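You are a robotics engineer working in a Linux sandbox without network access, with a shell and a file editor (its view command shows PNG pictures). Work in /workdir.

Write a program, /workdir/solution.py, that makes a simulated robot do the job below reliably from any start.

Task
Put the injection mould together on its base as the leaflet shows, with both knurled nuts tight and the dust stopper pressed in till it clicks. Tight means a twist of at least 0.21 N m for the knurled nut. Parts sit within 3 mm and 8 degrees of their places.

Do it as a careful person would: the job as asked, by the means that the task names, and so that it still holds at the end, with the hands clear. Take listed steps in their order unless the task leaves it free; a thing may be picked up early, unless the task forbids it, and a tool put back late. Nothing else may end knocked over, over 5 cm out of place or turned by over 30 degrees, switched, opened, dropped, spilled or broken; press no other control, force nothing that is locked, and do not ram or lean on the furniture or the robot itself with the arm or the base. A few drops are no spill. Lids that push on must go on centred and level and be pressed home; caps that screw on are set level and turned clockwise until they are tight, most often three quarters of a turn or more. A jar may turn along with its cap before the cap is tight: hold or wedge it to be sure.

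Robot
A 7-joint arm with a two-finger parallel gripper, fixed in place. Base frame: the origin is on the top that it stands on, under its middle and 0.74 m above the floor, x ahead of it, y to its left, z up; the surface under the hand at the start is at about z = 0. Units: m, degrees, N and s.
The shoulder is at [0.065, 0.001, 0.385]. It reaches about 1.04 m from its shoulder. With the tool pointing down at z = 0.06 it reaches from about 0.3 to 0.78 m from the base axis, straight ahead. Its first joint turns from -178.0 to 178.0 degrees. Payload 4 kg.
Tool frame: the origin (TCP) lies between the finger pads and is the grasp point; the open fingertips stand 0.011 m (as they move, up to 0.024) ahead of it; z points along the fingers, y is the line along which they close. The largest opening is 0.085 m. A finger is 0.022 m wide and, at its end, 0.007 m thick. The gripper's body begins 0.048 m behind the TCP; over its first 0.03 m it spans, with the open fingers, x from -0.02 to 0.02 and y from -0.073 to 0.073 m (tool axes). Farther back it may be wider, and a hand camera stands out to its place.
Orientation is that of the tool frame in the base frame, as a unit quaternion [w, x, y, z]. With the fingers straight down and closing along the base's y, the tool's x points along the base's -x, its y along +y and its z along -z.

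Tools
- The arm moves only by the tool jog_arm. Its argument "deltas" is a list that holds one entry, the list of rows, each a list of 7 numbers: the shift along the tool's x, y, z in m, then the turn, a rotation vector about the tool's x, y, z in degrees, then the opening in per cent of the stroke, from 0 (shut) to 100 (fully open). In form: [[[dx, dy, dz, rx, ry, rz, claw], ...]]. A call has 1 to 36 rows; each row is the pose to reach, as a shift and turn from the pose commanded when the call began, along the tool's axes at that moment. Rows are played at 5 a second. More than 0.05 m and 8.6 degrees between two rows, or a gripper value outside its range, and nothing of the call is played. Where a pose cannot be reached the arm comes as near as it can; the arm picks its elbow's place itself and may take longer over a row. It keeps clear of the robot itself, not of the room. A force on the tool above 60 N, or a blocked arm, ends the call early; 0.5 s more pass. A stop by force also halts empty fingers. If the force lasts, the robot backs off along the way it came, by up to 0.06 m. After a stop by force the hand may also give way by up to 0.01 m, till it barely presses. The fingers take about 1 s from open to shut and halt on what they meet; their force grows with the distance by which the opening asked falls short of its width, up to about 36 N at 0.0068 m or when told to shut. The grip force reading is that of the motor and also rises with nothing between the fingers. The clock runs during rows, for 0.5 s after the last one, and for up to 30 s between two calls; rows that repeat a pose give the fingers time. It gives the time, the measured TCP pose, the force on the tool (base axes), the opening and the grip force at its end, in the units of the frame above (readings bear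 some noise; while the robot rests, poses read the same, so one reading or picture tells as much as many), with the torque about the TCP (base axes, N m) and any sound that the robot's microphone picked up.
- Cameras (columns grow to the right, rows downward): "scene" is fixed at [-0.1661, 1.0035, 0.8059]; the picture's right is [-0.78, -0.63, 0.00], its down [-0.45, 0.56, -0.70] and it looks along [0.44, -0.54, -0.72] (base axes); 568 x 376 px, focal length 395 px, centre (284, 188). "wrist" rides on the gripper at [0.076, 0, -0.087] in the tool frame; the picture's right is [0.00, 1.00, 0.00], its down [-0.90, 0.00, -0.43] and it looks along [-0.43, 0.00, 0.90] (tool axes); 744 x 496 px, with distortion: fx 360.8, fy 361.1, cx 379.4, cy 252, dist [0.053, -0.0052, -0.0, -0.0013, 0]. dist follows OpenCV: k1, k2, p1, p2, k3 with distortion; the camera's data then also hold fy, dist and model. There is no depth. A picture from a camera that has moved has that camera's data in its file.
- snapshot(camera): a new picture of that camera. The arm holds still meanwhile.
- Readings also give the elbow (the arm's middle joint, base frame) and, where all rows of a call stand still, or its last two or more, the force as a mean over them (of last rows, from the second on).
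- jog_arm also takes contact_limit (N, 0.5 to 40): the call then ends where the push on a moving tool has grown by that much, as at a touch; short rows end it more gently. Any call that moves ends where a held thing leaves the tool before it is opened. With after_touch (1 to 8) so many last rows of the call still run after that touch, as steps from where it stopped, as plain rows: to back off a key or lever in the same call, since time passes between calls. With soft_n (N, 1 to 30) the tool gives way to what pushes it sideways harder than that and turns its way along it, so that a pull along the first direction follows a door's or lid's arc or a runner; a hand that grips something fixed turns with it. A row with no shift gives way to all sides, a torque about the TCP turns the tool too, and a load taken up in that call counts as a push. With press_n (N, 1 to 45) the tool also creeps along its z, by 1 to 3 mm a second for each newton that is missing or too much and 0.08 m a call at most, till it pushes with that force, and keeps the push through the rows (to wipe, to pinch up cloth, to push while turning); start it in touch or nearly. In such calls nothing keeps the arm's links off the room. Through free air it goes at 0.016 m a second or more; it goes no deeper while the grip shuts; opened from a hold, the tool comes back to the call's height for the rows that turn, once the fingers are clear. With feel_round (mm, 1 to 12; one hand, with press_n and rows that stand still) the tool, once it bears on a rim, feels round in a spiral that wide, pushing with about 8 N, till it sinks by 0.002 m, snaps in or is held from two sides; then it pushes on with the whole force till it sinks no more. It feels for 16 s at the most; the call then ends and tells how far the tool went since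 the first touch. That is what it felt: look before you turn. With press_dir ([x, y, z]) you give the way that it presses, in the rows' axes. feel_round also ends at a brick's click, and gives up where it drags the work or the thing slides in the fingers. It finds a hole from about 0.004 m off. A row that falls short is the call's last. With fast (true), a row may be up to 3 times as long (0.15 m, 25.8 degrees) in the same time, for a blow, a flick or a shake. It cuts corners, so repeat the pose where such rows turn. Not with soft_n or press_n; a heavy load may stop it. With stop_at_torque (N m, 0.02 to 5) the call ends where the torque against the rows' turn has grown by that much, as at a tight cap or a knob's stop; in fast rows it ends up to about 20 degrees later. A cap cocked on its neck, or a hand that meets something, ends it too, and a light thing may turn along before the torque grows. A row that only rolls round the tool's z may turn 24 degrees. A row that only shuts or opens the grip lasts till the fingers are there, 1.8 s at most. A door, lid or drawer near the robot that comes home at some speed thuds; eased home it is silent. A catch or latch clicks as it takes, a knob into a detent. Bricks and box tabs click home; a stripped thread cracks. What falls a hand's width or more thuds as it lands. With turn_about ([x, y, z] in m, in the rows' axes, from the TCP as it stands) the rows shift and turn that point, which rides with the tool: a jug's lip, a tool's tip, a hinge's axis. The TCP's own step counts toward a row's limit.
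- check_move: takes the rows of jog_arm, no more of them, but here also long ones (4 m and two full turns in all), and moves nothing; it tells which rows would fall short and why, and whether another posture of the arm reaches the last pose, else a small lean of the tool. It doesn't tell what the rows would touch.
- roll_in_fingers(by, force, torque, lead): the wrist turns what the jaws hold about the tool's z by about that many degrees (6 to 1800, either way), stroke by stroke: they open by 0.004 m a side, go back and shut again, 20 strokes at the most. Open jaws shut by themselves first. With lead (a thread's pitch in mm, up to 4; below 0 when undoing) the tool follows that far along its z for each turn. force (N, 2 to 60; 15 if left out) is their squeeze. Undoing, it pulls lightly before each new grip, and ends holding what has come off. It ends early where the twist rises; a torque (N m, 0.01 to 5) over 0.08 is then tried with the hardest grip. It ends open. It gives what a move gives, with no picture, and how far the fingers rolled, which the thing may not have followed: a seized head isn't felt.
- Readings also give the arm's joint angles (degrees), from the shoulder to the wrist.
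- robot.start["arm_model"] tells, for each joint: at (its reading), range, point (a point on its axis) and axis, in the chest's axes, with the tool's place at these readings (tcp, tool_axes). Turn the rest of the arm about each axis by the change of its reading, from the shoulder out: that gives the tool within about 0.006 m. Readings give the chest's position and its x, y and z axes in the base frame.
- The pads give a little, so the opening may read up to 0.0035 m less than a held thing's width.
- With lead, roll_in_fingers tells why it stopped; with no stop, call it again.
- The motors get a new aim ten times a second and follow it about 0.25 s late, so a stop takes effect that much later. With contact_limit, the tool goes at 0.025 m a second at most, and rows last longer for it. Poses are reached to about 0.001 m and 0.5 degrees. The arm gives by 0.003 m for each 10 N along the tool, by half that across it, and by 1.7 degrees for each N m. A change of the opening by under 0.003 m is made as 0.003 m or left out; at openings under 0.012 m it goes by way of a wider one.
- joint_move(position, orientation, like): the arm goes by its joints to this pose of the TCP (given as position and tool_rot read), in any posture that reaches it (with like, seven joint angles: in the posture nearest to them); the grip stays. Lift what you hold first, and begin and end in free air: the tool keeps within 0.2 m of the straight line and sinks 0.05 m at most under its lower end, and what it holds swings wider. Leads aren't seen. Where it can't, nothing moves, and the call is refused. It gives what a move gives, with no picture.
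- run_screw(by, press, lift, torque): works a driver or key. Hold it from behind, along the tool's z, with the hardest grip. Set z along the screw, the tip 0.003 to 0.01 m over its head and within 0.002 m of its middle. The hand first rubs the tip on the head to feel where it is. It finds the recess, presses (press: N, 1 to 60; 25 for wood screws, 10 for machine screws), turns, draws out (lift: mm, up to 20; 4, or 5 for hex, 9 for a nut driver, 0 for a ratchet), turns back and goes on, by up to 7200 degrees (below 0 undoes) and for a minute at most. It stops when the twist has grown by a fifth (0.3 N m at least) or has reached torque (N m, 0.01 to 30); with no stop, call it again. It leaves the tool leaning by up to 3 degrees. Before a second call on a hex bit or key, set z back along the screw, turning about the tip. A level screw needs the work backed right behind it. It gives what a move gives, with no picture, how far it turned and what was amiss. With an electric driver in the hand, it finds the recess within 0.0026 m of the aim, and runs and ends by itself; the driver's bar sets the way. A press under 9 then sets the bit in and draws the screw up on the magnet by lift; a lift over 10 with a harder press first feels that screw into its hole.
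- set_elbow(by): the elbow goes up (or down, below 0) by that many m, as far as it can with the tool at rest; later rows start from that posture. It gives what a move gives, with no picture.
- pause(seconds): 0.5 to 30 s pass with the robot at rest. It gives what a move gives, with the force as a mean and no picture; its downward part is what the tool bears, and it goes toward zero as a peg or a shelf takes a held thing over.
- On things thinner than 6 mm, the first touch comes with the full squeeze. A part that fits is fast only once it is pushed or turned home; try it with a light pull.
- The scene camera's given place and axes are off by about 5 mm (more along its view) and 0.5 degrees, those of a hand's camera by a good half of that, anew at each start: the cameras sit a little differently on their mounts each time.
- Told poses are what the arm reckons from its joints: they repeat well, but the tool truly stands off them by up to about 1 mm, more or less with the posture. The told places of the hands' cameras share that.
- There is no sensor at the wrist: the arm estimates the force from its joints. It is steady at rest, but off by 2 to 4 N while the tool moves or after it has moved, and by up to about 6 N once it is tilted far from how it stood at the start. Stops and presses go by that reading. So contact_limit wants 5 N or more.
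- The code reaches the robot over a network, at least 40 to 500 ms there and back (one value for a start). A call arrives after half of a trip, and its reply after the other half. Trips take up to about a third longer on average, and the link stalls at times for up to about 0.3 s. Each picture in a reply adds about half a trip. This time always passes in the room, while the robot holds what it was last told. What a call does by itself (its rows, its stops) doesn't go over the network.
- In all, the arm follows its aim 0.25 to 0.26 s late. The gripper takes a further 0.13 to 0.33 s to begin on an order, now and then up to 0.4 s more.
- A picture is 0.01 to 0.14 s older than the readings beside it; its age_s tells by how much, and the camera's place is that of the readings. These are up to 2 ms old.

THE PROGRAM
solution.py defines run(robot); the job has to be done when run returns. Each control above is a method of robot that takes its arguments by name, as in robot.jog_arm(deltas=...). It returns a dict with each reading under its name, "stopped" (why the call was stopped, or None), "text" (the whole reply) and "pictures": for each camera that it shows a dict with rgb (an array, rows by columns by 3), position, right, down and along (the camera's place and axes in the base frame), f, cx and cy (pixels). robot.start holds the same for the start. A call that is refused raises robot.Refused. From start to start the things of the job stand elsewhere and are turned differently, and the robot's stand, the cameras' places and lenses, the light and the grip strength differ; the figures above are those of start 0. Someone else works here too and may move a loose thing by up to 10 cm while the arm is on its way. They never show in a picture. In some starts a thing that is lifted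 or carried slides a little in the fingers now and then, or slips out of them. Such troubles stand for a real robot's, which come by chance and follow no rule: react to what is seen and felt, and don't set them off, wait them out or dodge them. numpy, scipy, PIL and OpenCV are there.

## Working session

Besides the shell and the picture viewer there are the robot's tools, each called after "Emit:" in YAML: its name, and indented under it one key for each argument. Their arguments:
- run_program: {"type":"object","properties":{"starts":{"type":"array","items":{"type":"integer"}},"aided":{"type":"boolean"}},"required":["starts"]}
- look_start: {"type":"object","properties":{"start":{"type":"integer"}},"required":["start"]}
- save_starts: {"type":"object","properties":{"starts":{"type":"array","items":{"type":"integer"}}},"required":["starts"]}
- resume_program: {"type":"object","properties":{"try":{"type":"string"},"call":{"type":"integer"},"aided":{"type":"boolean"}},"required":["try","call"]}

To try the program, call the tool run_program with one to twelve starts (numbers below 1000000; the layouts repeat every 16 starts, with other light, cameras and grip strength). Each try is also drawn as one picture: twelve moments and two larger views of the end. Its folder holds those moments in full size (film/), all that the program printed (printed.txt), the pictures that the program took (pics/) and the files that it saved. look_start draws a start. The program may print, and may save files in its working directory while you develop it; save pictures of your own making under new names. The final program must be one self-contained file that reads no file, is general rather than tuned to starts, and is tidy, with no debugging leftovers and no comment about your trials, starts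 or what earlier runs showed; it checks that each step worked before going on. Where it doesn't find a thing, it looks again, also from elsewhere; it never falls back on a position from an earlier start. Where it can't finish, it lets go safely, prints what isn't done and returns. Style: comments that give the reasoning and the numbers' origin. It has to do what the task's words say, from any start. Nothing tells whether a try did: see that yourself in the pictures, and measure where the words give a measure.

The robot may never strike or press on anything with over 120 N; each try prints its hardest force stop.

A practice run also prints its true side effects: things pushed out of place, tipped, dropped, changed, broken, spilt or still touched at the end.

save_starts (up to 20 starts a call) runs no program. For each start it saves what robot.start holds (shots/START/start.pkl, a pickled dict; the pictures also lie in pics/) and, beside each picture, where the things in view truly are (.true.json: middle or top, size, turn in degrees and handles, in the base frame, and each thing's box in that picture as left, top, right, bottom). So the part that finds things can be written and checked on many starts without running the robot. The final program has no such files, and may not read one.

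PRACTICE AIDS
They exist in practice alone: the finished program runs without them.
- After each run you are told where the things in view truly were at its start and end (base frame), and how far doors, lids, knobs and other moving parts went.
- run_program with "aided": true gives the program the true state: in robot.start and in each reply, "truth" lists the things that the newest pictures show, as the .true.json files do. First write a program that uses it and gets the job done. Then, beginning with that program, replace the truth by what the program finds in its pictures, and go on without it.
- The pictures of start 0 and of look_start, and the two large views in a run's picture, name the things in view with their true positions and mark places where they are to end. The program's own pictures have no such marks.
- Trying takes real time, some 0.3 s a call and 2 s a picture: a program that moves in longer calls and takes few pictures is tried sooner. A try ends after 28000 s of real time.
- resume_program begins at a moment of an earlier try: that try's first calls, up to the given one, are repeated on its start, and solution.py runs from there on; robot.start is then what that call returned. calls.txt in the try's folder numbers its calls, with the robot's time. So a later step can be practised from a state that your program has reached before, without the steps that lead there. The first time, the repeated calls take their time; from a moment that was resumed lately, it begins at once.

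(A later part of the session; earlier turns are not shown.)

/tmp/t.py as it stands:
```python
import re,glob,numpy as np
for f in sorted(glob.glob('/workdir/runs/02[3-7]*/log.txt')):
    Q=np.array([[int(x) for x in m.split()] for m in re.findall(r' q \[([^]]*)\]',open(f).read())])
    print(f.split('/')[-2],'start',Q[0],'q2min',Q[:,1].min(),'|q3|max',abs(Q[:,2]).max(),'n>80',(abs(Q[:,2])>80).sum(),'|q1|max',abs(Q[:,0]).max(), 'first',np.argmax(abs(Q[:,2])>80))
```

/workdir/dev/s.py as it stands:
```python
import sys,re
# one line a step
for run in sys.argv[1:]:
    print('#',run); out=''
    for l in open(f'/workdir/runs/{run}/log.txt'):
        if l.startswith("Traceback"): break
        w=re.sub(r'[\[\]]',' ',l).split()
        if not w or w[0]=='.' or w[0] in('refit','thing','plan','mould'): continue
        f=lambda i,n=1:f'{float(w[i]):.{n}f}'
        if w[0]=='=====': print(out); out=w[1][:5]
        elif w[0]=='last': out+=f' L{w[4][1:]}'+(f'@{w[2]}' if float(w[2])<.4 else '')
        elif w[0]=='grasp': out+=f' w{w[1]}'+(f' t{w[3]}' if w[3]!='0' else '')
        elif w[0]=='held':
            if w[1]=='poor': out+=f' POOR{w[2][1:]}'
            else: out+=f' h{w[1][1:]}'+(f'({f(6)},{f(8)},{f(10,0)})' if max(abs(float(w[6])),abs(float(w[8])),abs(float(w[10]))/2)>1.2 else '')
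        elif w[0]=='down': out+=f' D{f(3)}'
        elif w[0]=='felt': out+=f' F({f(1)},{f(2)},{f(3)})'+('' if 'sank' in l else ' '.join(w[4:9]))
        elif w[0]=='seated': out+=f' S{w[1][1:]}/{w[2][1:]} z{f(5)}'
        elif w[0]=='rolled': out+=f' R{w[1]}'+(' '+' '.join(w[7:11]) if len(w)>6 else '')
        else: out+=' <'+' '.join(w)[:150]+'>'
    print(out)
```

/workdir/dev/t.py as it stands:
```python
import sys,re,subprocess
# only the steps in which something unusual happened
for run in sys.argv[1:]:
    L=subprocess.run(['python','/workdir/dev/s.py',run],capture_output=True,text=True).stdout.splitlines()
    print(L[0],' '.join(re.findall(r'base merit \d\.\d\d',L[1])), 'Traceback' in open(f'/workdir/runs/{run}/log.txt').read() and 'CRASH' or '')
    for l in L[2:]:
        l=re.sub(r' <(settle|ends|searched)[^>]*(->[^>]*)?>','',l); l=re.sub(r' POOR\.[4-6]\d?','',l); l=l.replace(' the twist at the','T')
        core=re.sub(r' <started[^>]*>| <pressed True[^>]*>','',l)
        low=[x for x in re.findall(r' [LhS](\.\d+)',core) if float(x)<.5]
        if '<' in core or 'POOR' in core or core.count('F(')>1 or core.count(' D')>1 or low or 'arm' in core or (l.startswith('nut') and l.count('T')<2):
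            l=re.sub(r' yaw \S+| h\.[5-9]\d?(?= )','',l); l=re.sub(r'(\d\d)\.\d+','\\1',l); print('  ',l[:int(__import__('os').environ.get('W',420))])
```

```bash
cd /workdir && grep -v '^      \.' runs/042_start95/log.txt | grep -v 'refit\|thing\|settle\|mould\|held\|last look\|plan spacer\|down \[.* 5[12]\.\|felt.* 5[12]\.\|grasp 56\|set down' | sed -n '10,70p' | cut -c1-150; W=400 python dev/t.py 042_start91 042_start92 042_start93 042_start94 | cut -c1-420
```

```text
   searched ['spacer    323.4  185.1  25.9 yaw   -0 tilt   0 m 0.76']
   down [ 0.06 -0.06 50.97] False
   felt [ 0.11  0.55 50.94] 
   down [ 0.54  0.41 50.77] False
   felt [ 0.15 -0.13 50.62] 
   felt [-0.03  0.22 50.97] 
   felt [ 0.65  0.12 50.74] 
   down [ 0.08  0.23 54.99] False
   felt [ 0.52 -0.04 54.91] 
   felt [ 0.19  0.11 50.89] 
!! trouble the spacer slipped from the fingers [ 494.8 -293.3  162.5] 1398.7
   search spacer [ 485. -286.  153.] pictures to 139 []
   stray spacer    481.1 -220.4  46.3 yaw  105 tilt   0 m 0.70 False
   searched ['spacer    471.5 -408.7  28.1 yaw  150 tilt  90 m 0.63', 'spacer    481.1 -220.4  46.3 yaw  105 tilt   0 m 0.70']
===== spacer (70, 0, 20)
   grasp 26.0 tilt 38
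   down [0.34 0.01 0.11] False
   seated 0.77 0.9 [ 0.03 -0.19 -0.46]
===== ejector (0, 0, 20)
 plan ejector   359.4   32.0   5.9 yaw  137 tilt   0 m 0.92 (array([300.72,   6.16, 332.05,  -0.06,   0.  ,  -5.51, -49.21]), 56, 68)
 plan ejector   359.3   32.1   5.9 yaw  137 tilt   0 m 0.88 (array([300.77,   6.16, 332.03,  -0.04,   0.  ,  -5.49, -49.29]), 56, 68)
   felt [-0.46  0.06 46.21] 
   felt [ 0.27  0.78 45.04] 
 plan ejector   291.5 -275.6   6.1 yaw  -60 tilt   0 m 0.81 (array([360.25, -50.08, 332.22,   0.12,   0.  ,   5.47,  -9.75]), 56, 68)
 plan ejector   291.6 -275.7   6.0 yaw  -60 tilt   0 m 0.87 (array([360.01, -50.07, 332.14,   0.1 ,   0.  ,   5.37,  -9.81]), 56, 68)
   felt [-0.54 -0.09 46.13] 
   felt [ 1.26  1.25 45.09] 
 plan ejector   291.5 -276.1   6.1 yaw  -60 tilt   0 m 0.83 (array([360.77, -49.98, 332.19,  -0.04,   0.  ,   5.58, -10.16]), 56, 68)
 plan ejector   291.6 -276.2   6.0 yaw  -60 tilt   0 m 0.87 (array([360.41, -49.98, 332.07,  -0.04,   0.  ,   5.42, -10.2 ]), 56, 68)
   felt [-2.45 -1.6  46.17] 
   felt [-4.42 -3.66 45.18] 
 plan ejector   291.4 -276.2   6.0 yaw  -60 tilt   0 m 0.82 (array([517.13, -53.05, 293.45,   4.  ,  -1.45,  56.37,  -8.61]), 56, 68)
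 plan ejector   291.6 -276.4   5.9 yaw  -60 tilt   0 m 0.89 (array([517.34, -53.02, 293.31,   4.  ,  -1.43,  56.39,  -8.59]), 56, 68)
 plan ejector   291.2 -275.7   6.0 yaw  -60 tilt   0 m 0.86 (array([516.68, -53.07, 293.37,   4.  ,  -1.49,  56.3 ,  -8.5 ]), 56, 68)
 plan ejector   291.4 -276.0   5.9 yaw  -60 tilt   0 m 0.88 (array([516.98, -53.07, 293.28,   4.  ,  -1.51,  56.33,  -8.49]), 56, 68)
 plan ejector   291.4 -275.7   6.1 yaw  -60 tilt   0 m 0.85 None
 plan ejector   292.0 -276.0   6.1 yaw  -60 tilt   0 m 0.85 None
   nudged [-2.04  5.66 -0.3 ]
   search ejector [ 292. -276.    6.] pictures to 189 []
   searched ['ejector   313.6 -314.4   5.6 yaw  120 tilt   0 m 0.85']
 plan ejector   313.6 -314.4   5.6 yaw  120 tilt   0 m 0.85 (array([403.62, -51.15, 331.69,   0.06,   0.  ,  12.42,  -8.99]), 56, 68)
 plan ejector   313.6 -314.2   5.7 yaw  120 tilt   0 m 0.87 (array([403.94, -51.16, 331.78,   0.08,   0.  ,  12.57,  -9.  ]), 56, 68)
!! trouble the ejector slipped from the fingers [ 396.  -230.3  177.1] 1978.6
   search ejector [ 396. -230.  160.] pictures to 195 []
   searched ['ejector   356.6 -278.9   5.8 yaw  126 tilt   0 m 0.82']
 plan ejector   356.6 -278.9   5.8 yaw  126 tilt   0 m 0.82 (array([400.7 , -43.07, 331.88,   0.01,   0.  ,  12.02, -11.37]), 56, 68)
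 plan ejector   356.9 -278.8   5.7 yaw  126 tilt   0 m 0.88 (array([400.85, -43.04, 331.84,   0.03,   0.  ,  12.04, -11.42]), 56, 68)
   down [ 0.65 -0.06 50.61] False
   felt [-0.23 -0.02 45.83] 
   felt [ 0.36  0.49 44.92] 
!! trouble the ejector slipped from the fingers [ 426.  -166.4  182.6] 2084.3
   search ejector [ 430. -171.  168.] pictures to 205 []
   stray ejector   429.4 -172.0  72.2 yaw  -49 tilt   7 m 0.84 False
   searched ['ejector   429.4 -172.0  72.2 yaw  -49 tilt   7 m 0.84']
 plan ejector   429.4 -172.0  72.2 yaw  -49 tilt   7 m 0.84 (array([379.76, -20.77, 395.82,  -4.  ,   5.99,  13.03, -33.38]), 56, 68)
 plan ejector   429.0 -172.1  72.1 yaw  -49 tilt   7 m 0.88 (array([379.06, -21.28, 395.99,  -4.  ,   3.37,  12.82, -30.38]), 56, 68)
!! trouble the ejector slipped from the fingers [ 428.3 -170.1  138.2] 2152.3
   search ejector [ 429. -172.  122.] pictures to 210 []
   stray ejector   425.7 -174.7  72.3 yaw  126 tilt  10 m 0.82 False
   searched ['ejector   425.7 -174.7  72.3 yaw  126 tilt  10 m 0.82']
 plan ejector   425.7 -174.7  72.3 yaw  126 tilt  10 m 0.82 (array([351.43, -28.08, 393.52,   3.18,   0.  ,   3.8 , -26.43]), 56, 68)
# 042_start91 base merit 0.57 
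   pin L.72 w5.9 POOR.22 h.63(1.9,18,-1) <!! trouble the pin slipped from the fingers 488 140 171 261> <search pin 490. 141. 125. pictures to 38> <stray pin 563 262 4.9 tilt 92 m 0.34 True> L.69 w5.9 D0.3 S.61/.57 z0.1
   pin L.45 w5.9 t39 D0.6 S.6/.85 z1.1
   inser L.71 w34 <DROP B insert 388. 240. 98.> <!! trouble the insert slipped from the fingers 388 240 134 823> <search insert 388. 240. 108. pictures to 94> L.71 w34 D0.1 S.75/.71 z0.3
   nut L.7 w29 <DROP B nut 583. 105. 130.> <!! trouble the nut slipped from the fingers 584. 104. 157 1335> <search nut 584. 104. 138. pictures to 127> L.78 w29 <set down 0.1 nut 687 55 14 tilt 90 m 0.84> L.56 w28 t37 <set down 0.1 nut 687 55 8.1 tilt 0 m 0.65> L.71 w30 D9.0 F(0.3,0.1,5.2) h.74(0.1,-2.9,0) <started 7.7 7.7> S.8/.0 z7.0 R4.6 R2.9 R1.3T R1.3T S.72/.84 z-0.3
   ring L.82 w52 t22 <DROP B ring 641. 60. 137.> <!! trouble the ring slipped from the fingers 638 66. 161 1927> <search ring 641. 62. 143. pictures to 155> L.77 w50 D-0.3 S.86/.0 z0.1
# 042_start92 base merit 0.64 
   eject L.9 w55 <DROP B ejector 368. 14. 170.> <!! trouble the ejector slipped from the fingers 368 14 192 261> <search ejector 367. 14. 175. pictures to 32> <gone bush 391 -85 16 tilt 0 m 0.06> ejector 455 -161 6.1 tilt 0 m 0.45> ejector 455 -157 6.1 tilt 0 m 0.36> <!! trouble the ejector is no longer there 454 -158 93 313> <search ejector 455. -158. 6. pictures to 37> ejector 455 -157 6.7 tilt 0 m
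   pin L.75 w5.9 t7 <DROP B pin 304. -15. 55.> <!! trouble the pin slipped from the fingers 303 -14 129 540> <search pin 304. -15. 93. pictures to 57> <hole pin 303 -14 64 tilt 0 m 0.71>
   pin L.67 w5.9 <DROP A pin 329. -236. 59.> <!! trouble the pin slipped from the fingers 329 -235 125 610> <search pin 329. -235. 97. pictures to 63> <hole pin 330 -236 48 tilt 0 m 0.63> L.68 w5.9 D0.7 S.66/.57 z0.1
   sprin L.68 w15 t7 <DROP B spring 325. -110. 124.> <!! trouble the spring slipped from the fingers 328 -111 169 863> <search spring 325. -111. 140. pictures to 88> L.8 w15 t7 D-0.2 S.84/.85 z0.8
   sprin L.75 w15 <DROP C spring 356. 23. 74.> <!! trouble the spring slipped from the fingers 353 21. 117 1015> <search spring 356. 23. 89. pictures to 102> <hole spring 356 22 56 tilt 0 m 0.88>
   core L.73 w55 <DROP C core 325. -8. 125.> <!! trouble the core slipped from the fingers 324 -8.3 147 1083> <search core 325. -8. 135. pictures to 111> <hole core 325 -8.1 85 tilt 2 m 0.84> L.78 w55 t2 POOR.33 h.77(-0.3,4.4,-0) D0.3 S.89/.97 z0.3
   inser L.7 w20 t7 D9.3 F(-1.2,0.4,-0.3) S.08/.7 z0.1 <search insert 311. -22. 92. pictures to 128> <hole insert 310 -22 91 tilt 0 m 0.77>
   inser L.68 w34 <DROP B insert 329. -181. 98.> <!! trouble the insert slipped from the fingers 329 -182 134 1298> <search insert 329. -182. 108. pictures to 134> <nudged 2.87 3.61 0.72> <search insert 292. -226. 12. pictures to 139> L.73 w29 <set down 0.0 nut 94 -388 8.0 tilt 0 m 0.78> <nudged -1.71 -1.83 0.24> <search insert 274. -243. 10. pictures to 148> <nudged 2.43 2.44 -0.08> <search insert 2
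   nut L.68 w29 t7 <DROP B nut 396. -248. 65.> <!! trouble the nut slipped from the fingers 393 -247 96 2370> <search nut 396. -248. 73. pictures to 192> L.81 w29 t8 D8.2 <started 7.9 7.9> S.84/.0 z8.0 R8.8 R9.4 R13 the grip shut on S.26/.0 z8.1 <search nut 276. -57. 126. pictures to 202> <hole nut 275 -57 119 tilt 0 m 0.82> R2.6T R2.3T S.75/.0 z0.1
   nut L.84 w29 t37 <set down 0.2 nut 299 -416 14 tilt 90 m 0.86> <untangle -73, 63, -21, 32, -2.9, 117, -30 None 702 -70 329 4. -13 100 -22> L.55 w29 t37 <set down 0.1 nut 300 -415 8.1 tilt 0 m 0.68> L.74 w29 D8.0 <started 7.5 7.5> S.85/.0 z7.8 R5.6 R3.7 R2.0T R1.9T S.82/.0 z0.6
   bush L.79 w25 <set down 0.1 bush 538 41 13 tilt 90 m 0.84> L.63 w25 t38 <set down -0.3 bush 538 41 16 tilt 0 m 0.83> L.77 w25 D0.4 S.86/.81 z0.7
   ring L.83 w51 <DROP A ring 88. -286. 20.> <!! trouble the ring slipped from the fingers 88 -286 43 3323> <search ring 88. -286. 26. pictures to 237> L.84 w51 D-0.5 S.82/.0 z0.7
# 042_start93 base merit 0.61 
   pin <hole pin 465 390 48 tilt 0 m 0.66> L.72 w6.1 D6.6 F(1.6,0.6,-0.8) h.74(-0.8,-2.2,2) S.7/.57 z0.8
   pin L.73 w6.1 <DROP B pin 379. 273. 70.> <!! trouble the pin slipped from the fingers 381 276 136 307> <search pin 379. 273. 108. pictures to 46> <stray pin 379 273 58 tilt 0 m 0.66 False> L.69 w6.1 D0.2 S.73/.57 z-0.9
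   sprin L.73 w16 <DROP B spring 332. 235. 126.> <!! trouble the spring slipped from the fingers 335 234 168 567> <search spring 332. 235. 140. pictures to 77> <hole spring 332 235 57 tilt 0 m 0.88>
   core L.83 w56 t7 POOR.13 h.8(-4.2,-2.1,-41) <let lie 449 -0.3 84> <search core 451. -0. 69. pictures to 90> L.77 w56 D0.8 S.75/.97 z0.6
   inser L.68 w40 t30 D-1.2 S.81/.72 z3.1 <search insert 396. 235. 95. pictures to 113> <hole insert 395 235 92 tilt 0 m 0.79>
   nut L.69 w28 <DROP A nut 618. 251. 51.> <!! trouble the nut slipped from the fingers 617 250 77. 1014> <search nut 618. 251. 59. pictures to 126> L.67 w29 D7.0 <started 6.0 6.0> S.78/.0 z7.1 R5.4 R3.7 R2.6T R2.6T S.78/.0 z0.1
   nut L.64 w29 t52 <set down 0.8 nut 595 195 15 tilt 90 m 0.69> L.77 w28 t43 <set down 0.6 nut 596 194 8.6 tilt 0 m 0.74> L.69 w28 D7.4 <started 6.8 6.8> S.75/.0 z7.4 R5.0 R2.7 R1.4T R1.3T S.79/.0 z0.2
   bush L.8 w25 <DROP B bush 386. 330. 116.> <!! trouble the bush slipped from the fingers 386 330 161 1723> <search bush 386. 330. 133. pictures to 154> <stray bush 378 343 13 tilt 94 m 0.58 False> L.64 w24 t38 D0.1 S.74/.81 z0.0
   ring L.85 w50 <DROP B ring 560. 111. 81.> <!! trouble the ring slipped from the fingers 560 111. 104 1902> <search ring 560. 111. 87. pictures to 166> L.81 w51 D15 F(1.1,1.0,-1.6) h.68(-1.7,-0.2,-1) S.88/.76 z-0.1
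   stopp L.75 w20 t23 D1.2 S.48/.8 z1.9 <pressed True -0.8 -9.1, -6.1, 45> S.77/.56 z-0.2
# 042_start94 base merit 0.62 
   space L.82 w56 <DROP B spacer 453. 89. 80.> <!! trouble the spacer slipped from the fingers 452 89 140 116> <search spacer 453. 89. 106. pictures to 20> L.81 w56 D-0.2 S.77/.93 z-0.1
   pin L.63 w6.0 t8 <DROP B pin 732. 341. 101.> <!! trouble the pin slipped from the fingers 732 341 175 458> <search pin 733. 341. 139. pictures to 63> <hole pin 733 341 48 tilt 0 m 0.59> L.65 w6.0 t7 D0.5 S.73/.57 z0.1
   retai L.86 w56 <DROP A retainer 282. 421. 20.> <!! trouble the retainer slipped from the fingers 281 421 42 576> <search retainer 282. 421. 24. pictures to 74> L.82 w56 D0.3 S.81/.57 z-0.4
   sprin L.65 w14 t8 D-0.1 S.0/.19 z-0.0 <search spring 520. 235. 57. pictures to 96> <hole spring 520 235 57 tilt 0 m 0.86>
   inser L.65 w34 <DROP C insert 456. 235. 109.> <!! trouble the insert slipped from the fingers 456 234 145 892> <search insert 456. 235. 119. pictures to 111> <hole insert 456 235 92 tilt 0 m 0.80>
   inser L.67 w34 <DROP B insert 642. 21. 109.> <!! trouble the insert slipped from the fingers 642 20 146. 948> <search insert 642. 21. 119. pictures to 117> L.69 w34 D9.2 F(-1.8,0.4,-1.2) S.69/.72 z1.8
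   nut L.7 w30 <DROP B nut 640. 232. 109.> <!! trouble the nut slipped from the fingers 639 232 136 1117> <search nut 640. 232. 117. pictures to 137> L.71 w29 D7.1 <started 6.4 6.4> S.73/.0 z7.3 R4.6 R3.1 R2.1T R2.1T S.79/.0 z0.1
   nut L.73 w29 t37 h.75(-2.7,2.1,-0) <DROP B nut 644. 402. 75.> <!! trouble the nut slipped from the fingers 641 398 105. 1459> <search nut 644. 402. 82. pictures to 150> L.63 w29 t52 <set down 0.6 nut 543 405 15 tilt 90 m 0.71> L.69 w28 t37 <set down 0.1 nut 542 404 14 tilt 90 m 0.77> L.74 w28 t45 <set down -0.2 nut 542 405 7.8 tilt 0 m 0.86> L.69 w28 D7.4 <started 7.2 7.2> S.73/.0 z7.7 R4.9 R3.1 R
   ring L.83 w50 t45 <DROP A ring 925. 311. 49.> <!! trouble the ring slipped from the fingers 916 309 74 2048> <search ring 925. 312. 56. pictures to 180> L.84 w50 t45 h.73(1.5,-0.4,1) h.86(-1.3,-0.0,-1) D0.5 S.86/.0 z0.7
   stopp L.67 w20 t8 <DROP B stopper 476. 235. 151.> <!! trouble the stopper slipped from the fingers 474. 233 187 2169> <search stopper 476. 235. 160. pictures to 192> <hole stopper 476 234 130 tilt 0 m 0.68> <pressed True -1.5 -12, -7.6, 46> S.73/.8 z0.7
```

```bash
cd /workdir; ls; wc -l src/*.py; cat dev/ed.py; cat dev/build.py
```

```text
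data
dev
pics
runs
shots
solution.py
src
start0
    72 src/a_geom.py
   146 src/b_shape.py
    69 src/c_parts.py
    28 src/d_hand.py
   225 src/e_fit.py
   368 src/f_find.py
   183 src/g_arm.py
   215 src/h_plan.py
   252 src/i_bench.py
   511 src/j_job.py
  2069 total
def sub(f,a,b):
    p=f'/workdir/src/{f}.py'; s=open(p).read(); assert s.count(a)==1,(f,s.count(a),a[:60]); open(p,'w').write(s.replace(a,b))
import os,glob,sys,re,pickle
src=''.join(open(f).read() for f in sorted(glob.glob('/workdir/src/[a-z]_*.py')))
if sys.argv[1:]==['final']:
    src=''.join(l for l in src.splitlines(True) if not l.rstrip().endswith('# DEV'))
else:
    st=None
    if sys.argv[1:]:
        st=open(f'/workdir/runs/{sys.argv[1]}/state{int(sys.argv[2]):02d}.pkl','rb').read(); t=pickle.loads(st)[5]
        print('time',t); print(''.join(l for l in open(f'/workdir/runs/{sys.argv[1]}/calls.txt') if any(abs(float(x)-t)<1.0 for x in re.findall(r'\d+\.\d+',l)[:1]))[:900])
    src+='\n'+open('/workdir/dev/hooks.py').read()+f'\nSTATE={st!r}\n'
    if os.environ.get('EXP'): src+=open(os.environ['EXP']).read()
    src+='''
_run=run
def run(robot):
    try: _run(robot)
    except BaseException: log(_tb.format_exc()); print(_tb.format_exc()[-400:])
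'''
open('/workdir/solution.py','w').write(src)
```

```bash
cd /workdir; cat src/i_bench.py
```

```text
# ---------------------------------------------------------------------------------------------
# What is known about the table.
# ---------------------------------------------------------------------------------------------
class Trouble(Exception):
    """A move did not work out; the step can be tried again."""


# The leaflet's steps: each part with its seat in the base's frame.
STEPS = ([("spacer", (x, 0, 20)) for x in POSTS] + [("ejector", (0, 0, 20))]
         + [("pin", (x, y, 26)) for x, y in PINS] + [("retainer", (0, 0, 32))]
         + [("spring", (x, 0, 42)) for x in GUIDES] + [("core", (0, 0, 72))]
         + [("insert", (x, 0, 82)) for x in POCKETS] + [("cavity", (0, 0, 92))]
         + [("nut", (x, 0, 110)) for x in POSTS]
         + [("bush", (0, 0, 92)), ("ring", (0, 0, 110)), ("stopper", (0, 0, 119))])


class Bench:
    def __init__(self):
        self.things = [Thing("stand", np.eye(4))]
        self.mould = []      # the base and the parts that are home on it
        self.pictures = []   # those of the survey; they tell where the table top is
        self.lost = []       # parts that have gone missing, as they were last seen
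        self.attempts = []   # for each attempt at this step: where its part was, and the tool's pose

    def seat(self, step):
        return Thing(step[0], self.mould[0].pose @ shift(*step[1]))

    def steps_left(self):
        return [step for step in STEPS if not any(
            part.kind == step[0] and np.allclose(part.pose, self.seat(step).pose) for part in self.mould)]

    def known(self, kind):
        return [thing for thing in self.things if thing.kind == kind]

    def loose(self, kind):
        return [thing for thing in self.known(kind) if thing not in self.mould]

    def but(self, *left_out):
        return [thing for thing in self.things if thing not in left_out]

    def forget(self, thing):
        self.things.remove(thing)
        self.lost.append(thing)

    def last_seen(self, kind):
        return [thing.middle for thing in self.lost[::-1] if thing.kind == kind]

    def attempts_at(self, thing):
        return sum(norm(thing.middle - place) < 8 for place, _ in self.attempts)

    def set_leaflet(self, scene):
        if leaflet := find_leaflet(scene):
            self.things = self.but(*self.known("leaflet"), *self.known("prop"))
            self.things += [leaflet, Thing("prop", leaflet.pose @ inv(RESTS["leaflet"][0]))]

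    def take_stock(self, scene, pictures):
        """Finds everything in the survey. The large coloured things come first, since seeing
        them from several places tells how the cameras truly sit."""
        self.pictures, mount = pictures, pictures[0].mount
        mount.learn_table(pictures)
        fixed = list(self.things)
        for picture in pictures:
            scan(picture, [picture], self.things, 0.46, ("blue", "red", "wood"))
            picture.guesses.clear()
        marks = [thing for thing in self.things if thing.kind in ("cavity", "ejector", "rack")]
        self.things = fixed + marks
        if marks:
            fit(marks, pictures, ON_TABLE, fixed, (8, 6, 4, 3, 2, 1.5), mount=mount)
            self.make_sure(marks, pictures)
            fit(marks, [scene], [0.01] * 6, fixed, (6, 5, 4, 3, 2, 1.5), mount=scene.mount)
            self.set_leaflet(scene)
        self.take_in(pictures, (0.62, 0.5, 0.42, 0.3))

    def make_sure(self, things, pictures):
        """Fits long things to all the pictures of them at once."""
        for thing in things:
            if judge(thing, pictures, self.things, ON_TABLE):
                settle(thing, pictures, self.things)

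    def take_in(self, pictures, merits, seat=None):
        """Adds what the pictures show of new things, the clearest first."""
        for least in merits:
            for picture in pictures:
                scan(picture, pictures, self.things, least)
            if least == merits[0]:
                self.try_holes(pictures, seat)

    def try_holes(self, pictures, seat):
        """Looks for missing parts where they stand off the table: the pins in their rack, which
        may lie either way round, and the part that is due on its way down to its seat."""
        guesses = [Thing("pin", rack.pose @ shift(side * x, 0, 10))
                   for rack in self.known("rack") for side in (1, -1) for x in RACK_HOLES]
        if seat:
            lifts = np.arange(0, 125 - seat.pose[2, 3], 3)  # up to the top of the posts
            guesses += [Thing(seat.kind, shift(z=lift) @ seat.pose) for lift in lifts]
        guesses = [thing for thing in guesses
                   if lacking(thing.kind, self.things) and judge(thing, pictures, self.things, IN_HOLE) > 0.42]
        for thing in sorted(guesses, key=lambda thing: -thing.merit):
            if lacking(thing.kind, self.things) and gap(thing, self.known(thing.kind)) > 0:
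                self.things.append(thing)
                log('   hole', desc(thing))  # DEV

    def find_strays(self, kind, spot, pictures):
        """Looks for parts that are not flat on the table. These vie with weak finds that are."""
        weak = [thing for thing in self.loose(kind)
                if thing.merit < 0.55 and (thing.lean > 5 or self.attempts_at(thing) > 1)]
        if weak or lacking(kind, self.things):
            self.things = self.but(*weak)
            scene = spot, pictures, self.things
            guesses = weak + (hunt_pins(*scene) if kind == "pin" else hunt(kind, *scene))
            worth = {thing: thing.merit + 0.05 * (thing in weak) - 0.06 * self.attempts_at(thing)
                     for thing in guesses}
            for thing in sorted(guesses, key=worth.get, reverse=True):
                axis = apply(thing.pose, np.linspace(0, thing.shape.high * UP, 20))
                if lacking(kind, self.things) and worth[thing] > 0.33 and all(
                        other.distance(*axis) > 1.5 and gap(thing, [other]) > -2 for other in self.known(kind)):
                    self.things.append(thing)
                    log('   stray', desc(thing), thing in weak)  # DEV

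    def check_pins(self, pictures):
        """Till the retainer holds them, the pins can be knocked over."""
        if all(part.kind != "retainer" for part in self.mould):
            for pin in [part for part in self.mould if part.kind == "pin"]:
                close = [picture for picture in pictures
                         if norm(picture.eye - pin.middle) < 330 and view_of(pin, picture, self.things) > 0.5]
                judge(ghost := Thing("pin", pin.pose), close, self.but(pin), IN_HOLE)  # DEV
                if close and judge(Thing("pin", pin.pose), close, self.but(pin), IN_HOLE) < 0.38:
                    log('   toppled', desc(ghost))  # DEV
                    self.mould.remove(pin)
                    self.forget(pin)
                elif close: log('   refit standing', desc(ghost))  # DEV

    def calibrate(self, base, close):
        """Close views from all sides fix the base, and the camera's seat on the hand; false if they
        do not bear the base out."""
        self.make_sure([base], close)
        marks = [thing for thing in self.things if thing.kind in ("base", "ring", *PLATES) and all(
            view_of(thing, picture, self.things) < 0.6 or has_colour(thing, picture, self.things) > 0.5
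            for picture in close)]
        self.pictures += close
        fit(marks, self.pictures, (3, 3, 0.3, 0.03, 0.03, 3), self.things, (4, 3, 2, 2, 1.5), mount=close[0].mount)
        merit = judge(Thing("base", base.pose), close, self.but(base), ON_TABLE); log('base merit', merit)  # DEV
        return judge(Thing("base", base.pose), close, self.but(base), ON_TABLE) > 0.42

    def refit(self, thing, picture):
        """Fits a loose thing anew; false if the picture shows that it is no longer there."""
        if view_of(thing, picture, self.things) < (0.35 if thing.kind == "pin" else 0.65):
            return True
        if thing.lean < 5 and thing.lowest < 2:
            play = (3, 3, 0.2, 0.2, 0.2, 3)
        elif thing.lean < 5 and thing.kind == "pin":
            play = (1.5, 1.5, 0.2, 0.5, 0.5, 0.5)
        else:
            play = (3, 3, 0.7, 3, 3, 6)
        before = thing.pose
        # Polished metal may mirror the table. The edges tell enough: of a part that is there, half
        # or more are found, and at an empty place a third or less.
        judge(thing, [picture], self.things, play, (6, 4, 3, 2, 1.5), trust=0.75)
        if 0.27 < thing.merit < 0.55:
            settle(thing, [picture], self.things)
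        lying = abs(thing.lean - 90) < 25
        if thing.kind in STEPPED and (lying or thing.kind != "pin"):  # its ends are told apart only from near
            other = Thing(thing.kind, about(thing.middle, turn(*180 * (
                UP if lying and thing.lowest < 2 else thing.pose[:3, 1]))) @ thing.pose)
            judge(other, [picture], self.but(thing), play, (6, 4, 3, 2, 1.5), trust=0.75)
            if other.merit > thing.merit - 0.1: log('   ends', desc(thing), round(other.merit, 2))  # DEV
            if other.merit > max(thing.merit + 0.03, 0.4):
                thing.pose, thing.merit = other.pose, other.merit
        if thing.lean > 5 and thing.lowest < 1:
            thing.pose = shift(z=-thing.lowest) @ thing.pose
        log('   refit', desc(thing), 'moved', thing.middle - Thing(thing.kind, before).middle)  # DEV
        if thing.merit > (0.35 if thing.kind == "pin" else 0.27):
            return True
        # If it was given up here before and then found again, it is this view that is to blame.
        thing.pose = before
        return self.attempts_at(thing) > 1

    def update(self, pictures, held=None, merits=(0.4,), seat=None):
        """Brings what is known up to date with new pictures: things may have been moved."""
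        self.check_pins(pictures)
        for picture in pictures:
            for thing in self.but(*self.mould, held):
                if thing.kind in COLOUR_OF and not grazes(picture, thing.middle) and not self.refit(thing, picture):
                    log('   gone', desc(thing))  # DEV
                    self.forget(thing)
        self.take_in(pictures, merits, seat)

    def mould_shift(self, picture):
        """How the mould seems moved in this picture. The error of the arm and of the camera's
        place is the same for the held part, so it drops out between the two."""
        whole = joined(self.mould)
        before = whole.pose
        fit([whole], [picture], (0.7, 0.7, 0.3, 0.1, 0.1, 0.3), self.but(*self.mould), (3, 2, 1.5, 1.5))
        log('   mould', 0.6, (inv(before) @ whole.pose)[:3, 3], turn_of(inv(before) @ whole.pose))  # DEV
        return whole.pose @ inv(before)

    def is_table(self, points):
        return any(picture.shows_table(np.reshape(points, (-1, 3))) for picture in self.pictures)

    def free_spots(self, part):
        """Bare places on the table, within easy reach, nearest to the part first."""
        room = part.shape.radius + 40
        ring = circle(2 * room - 40, 0)[::3, :3]
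        spots = []
        for reach, bearing in itertools.product(range(360, 660, 30), range(-100, 101, 5)):
            spot = apply(turn(z=bearing), (reach, 0, 0)) + SHOULDER * (1, 1, 0)
            clear = all(other.distance(spot + 10 * UP) > room for other in self.but(part))
            if clear and self.is_table(spot + ring):
                spots.append(spot)
        return sorted(spots, key=lambda spot: norm(spot - part.middle))

    def stages(self, part, seat):
        """Sets of poses on the table from which the part is easier to take to its seat, if given."""
        spots, others = self.free_spots(part)[:3], self.but(part)
        yaws = [0] if part.kind in ROUND else range(0, 180, 30)
        for spot in spots:
            goals = [shift(*spot) @ turn(z=yaw) for yaw in yaws]
            yield [goal for goal in goals if not seat or plan_seating(Thing(part.kind, goal), seat, others)]
        # What is upside down or hemmed in is first laid on its side, so that it can be stood up there.
        for spot, rest in itertools.product(spots, RESTS[part.kind]):
            if part.lean > 15 and abs(rest[2, 2]) < 0.1:
                goals = [shift(*spot) @ turn(z=yaw) @ rest for yaw in range(0, 360, 30)]
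                upright = [shift(*spot) @ turn(z=yaw) for yaw in yaws]
                yield [goal for goal in goals if not seat or plan_move(Thing(part.kind, goal), upright, others)]

    def plan(self, seat, hand):
        """The part to take next, and how: straight to the seat if that can be done, else to a
        better place on the table; failing that, a neighbour that is in the way goes first."""
        parts = sorted(self.loose(seat.kind),
                       key=lambda part: (self.attempts_at(part) // 2, part.merit < 0.45, norm(part.middle - hand)))
        tried = [tool for _, tool in self.attempts if tool is not None]
        # A part that has fallen onto the mould must be off it before another goes on.
        parts = [part for part in parts if gap(part, self.mould) < 3 and part.middle[2] > 25] or parts
        for part in parts:
            if plan := plan_seating(part, seat, self.things, tried):
                return part, plan
        neighbours = [thing for thing in self.but(*self.mould, *parts) if thing.kind in PINCHES
                      and seat.kind not in PLATES and thing.lowest < 2 and gap(thing, parts, 50) < 50]
        for part in parts + sorted(neighbours, key=lambda thing: gap(thing, parts, 50)):
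            for goals in filter(None, self.stages(part, part in parts and seat)):
                # Fingers that come askew do for a part that is only shifted, not turned over.
                shifted = abs(part.lean - angle(goals[0][:3, 2], UP)) < 30
                turns = part.kind in ("spacer", "insert") or part.lean > 15
                plans = {skew: plan_move(part, goals, self.things, skew=skew, tried=tried)
                         for skew in ((0, 15, 30, 45) if shifted and turns else (0,))}
                costs = {skew: plan.cost + (skew / 10) ** 1.5 + 3 * bool(skew)
                         for skew, plan in plans.items() if plan}
                if costs:
                    return part, plans[min(costs, key=costs.get)]
        return parts[0], None
```

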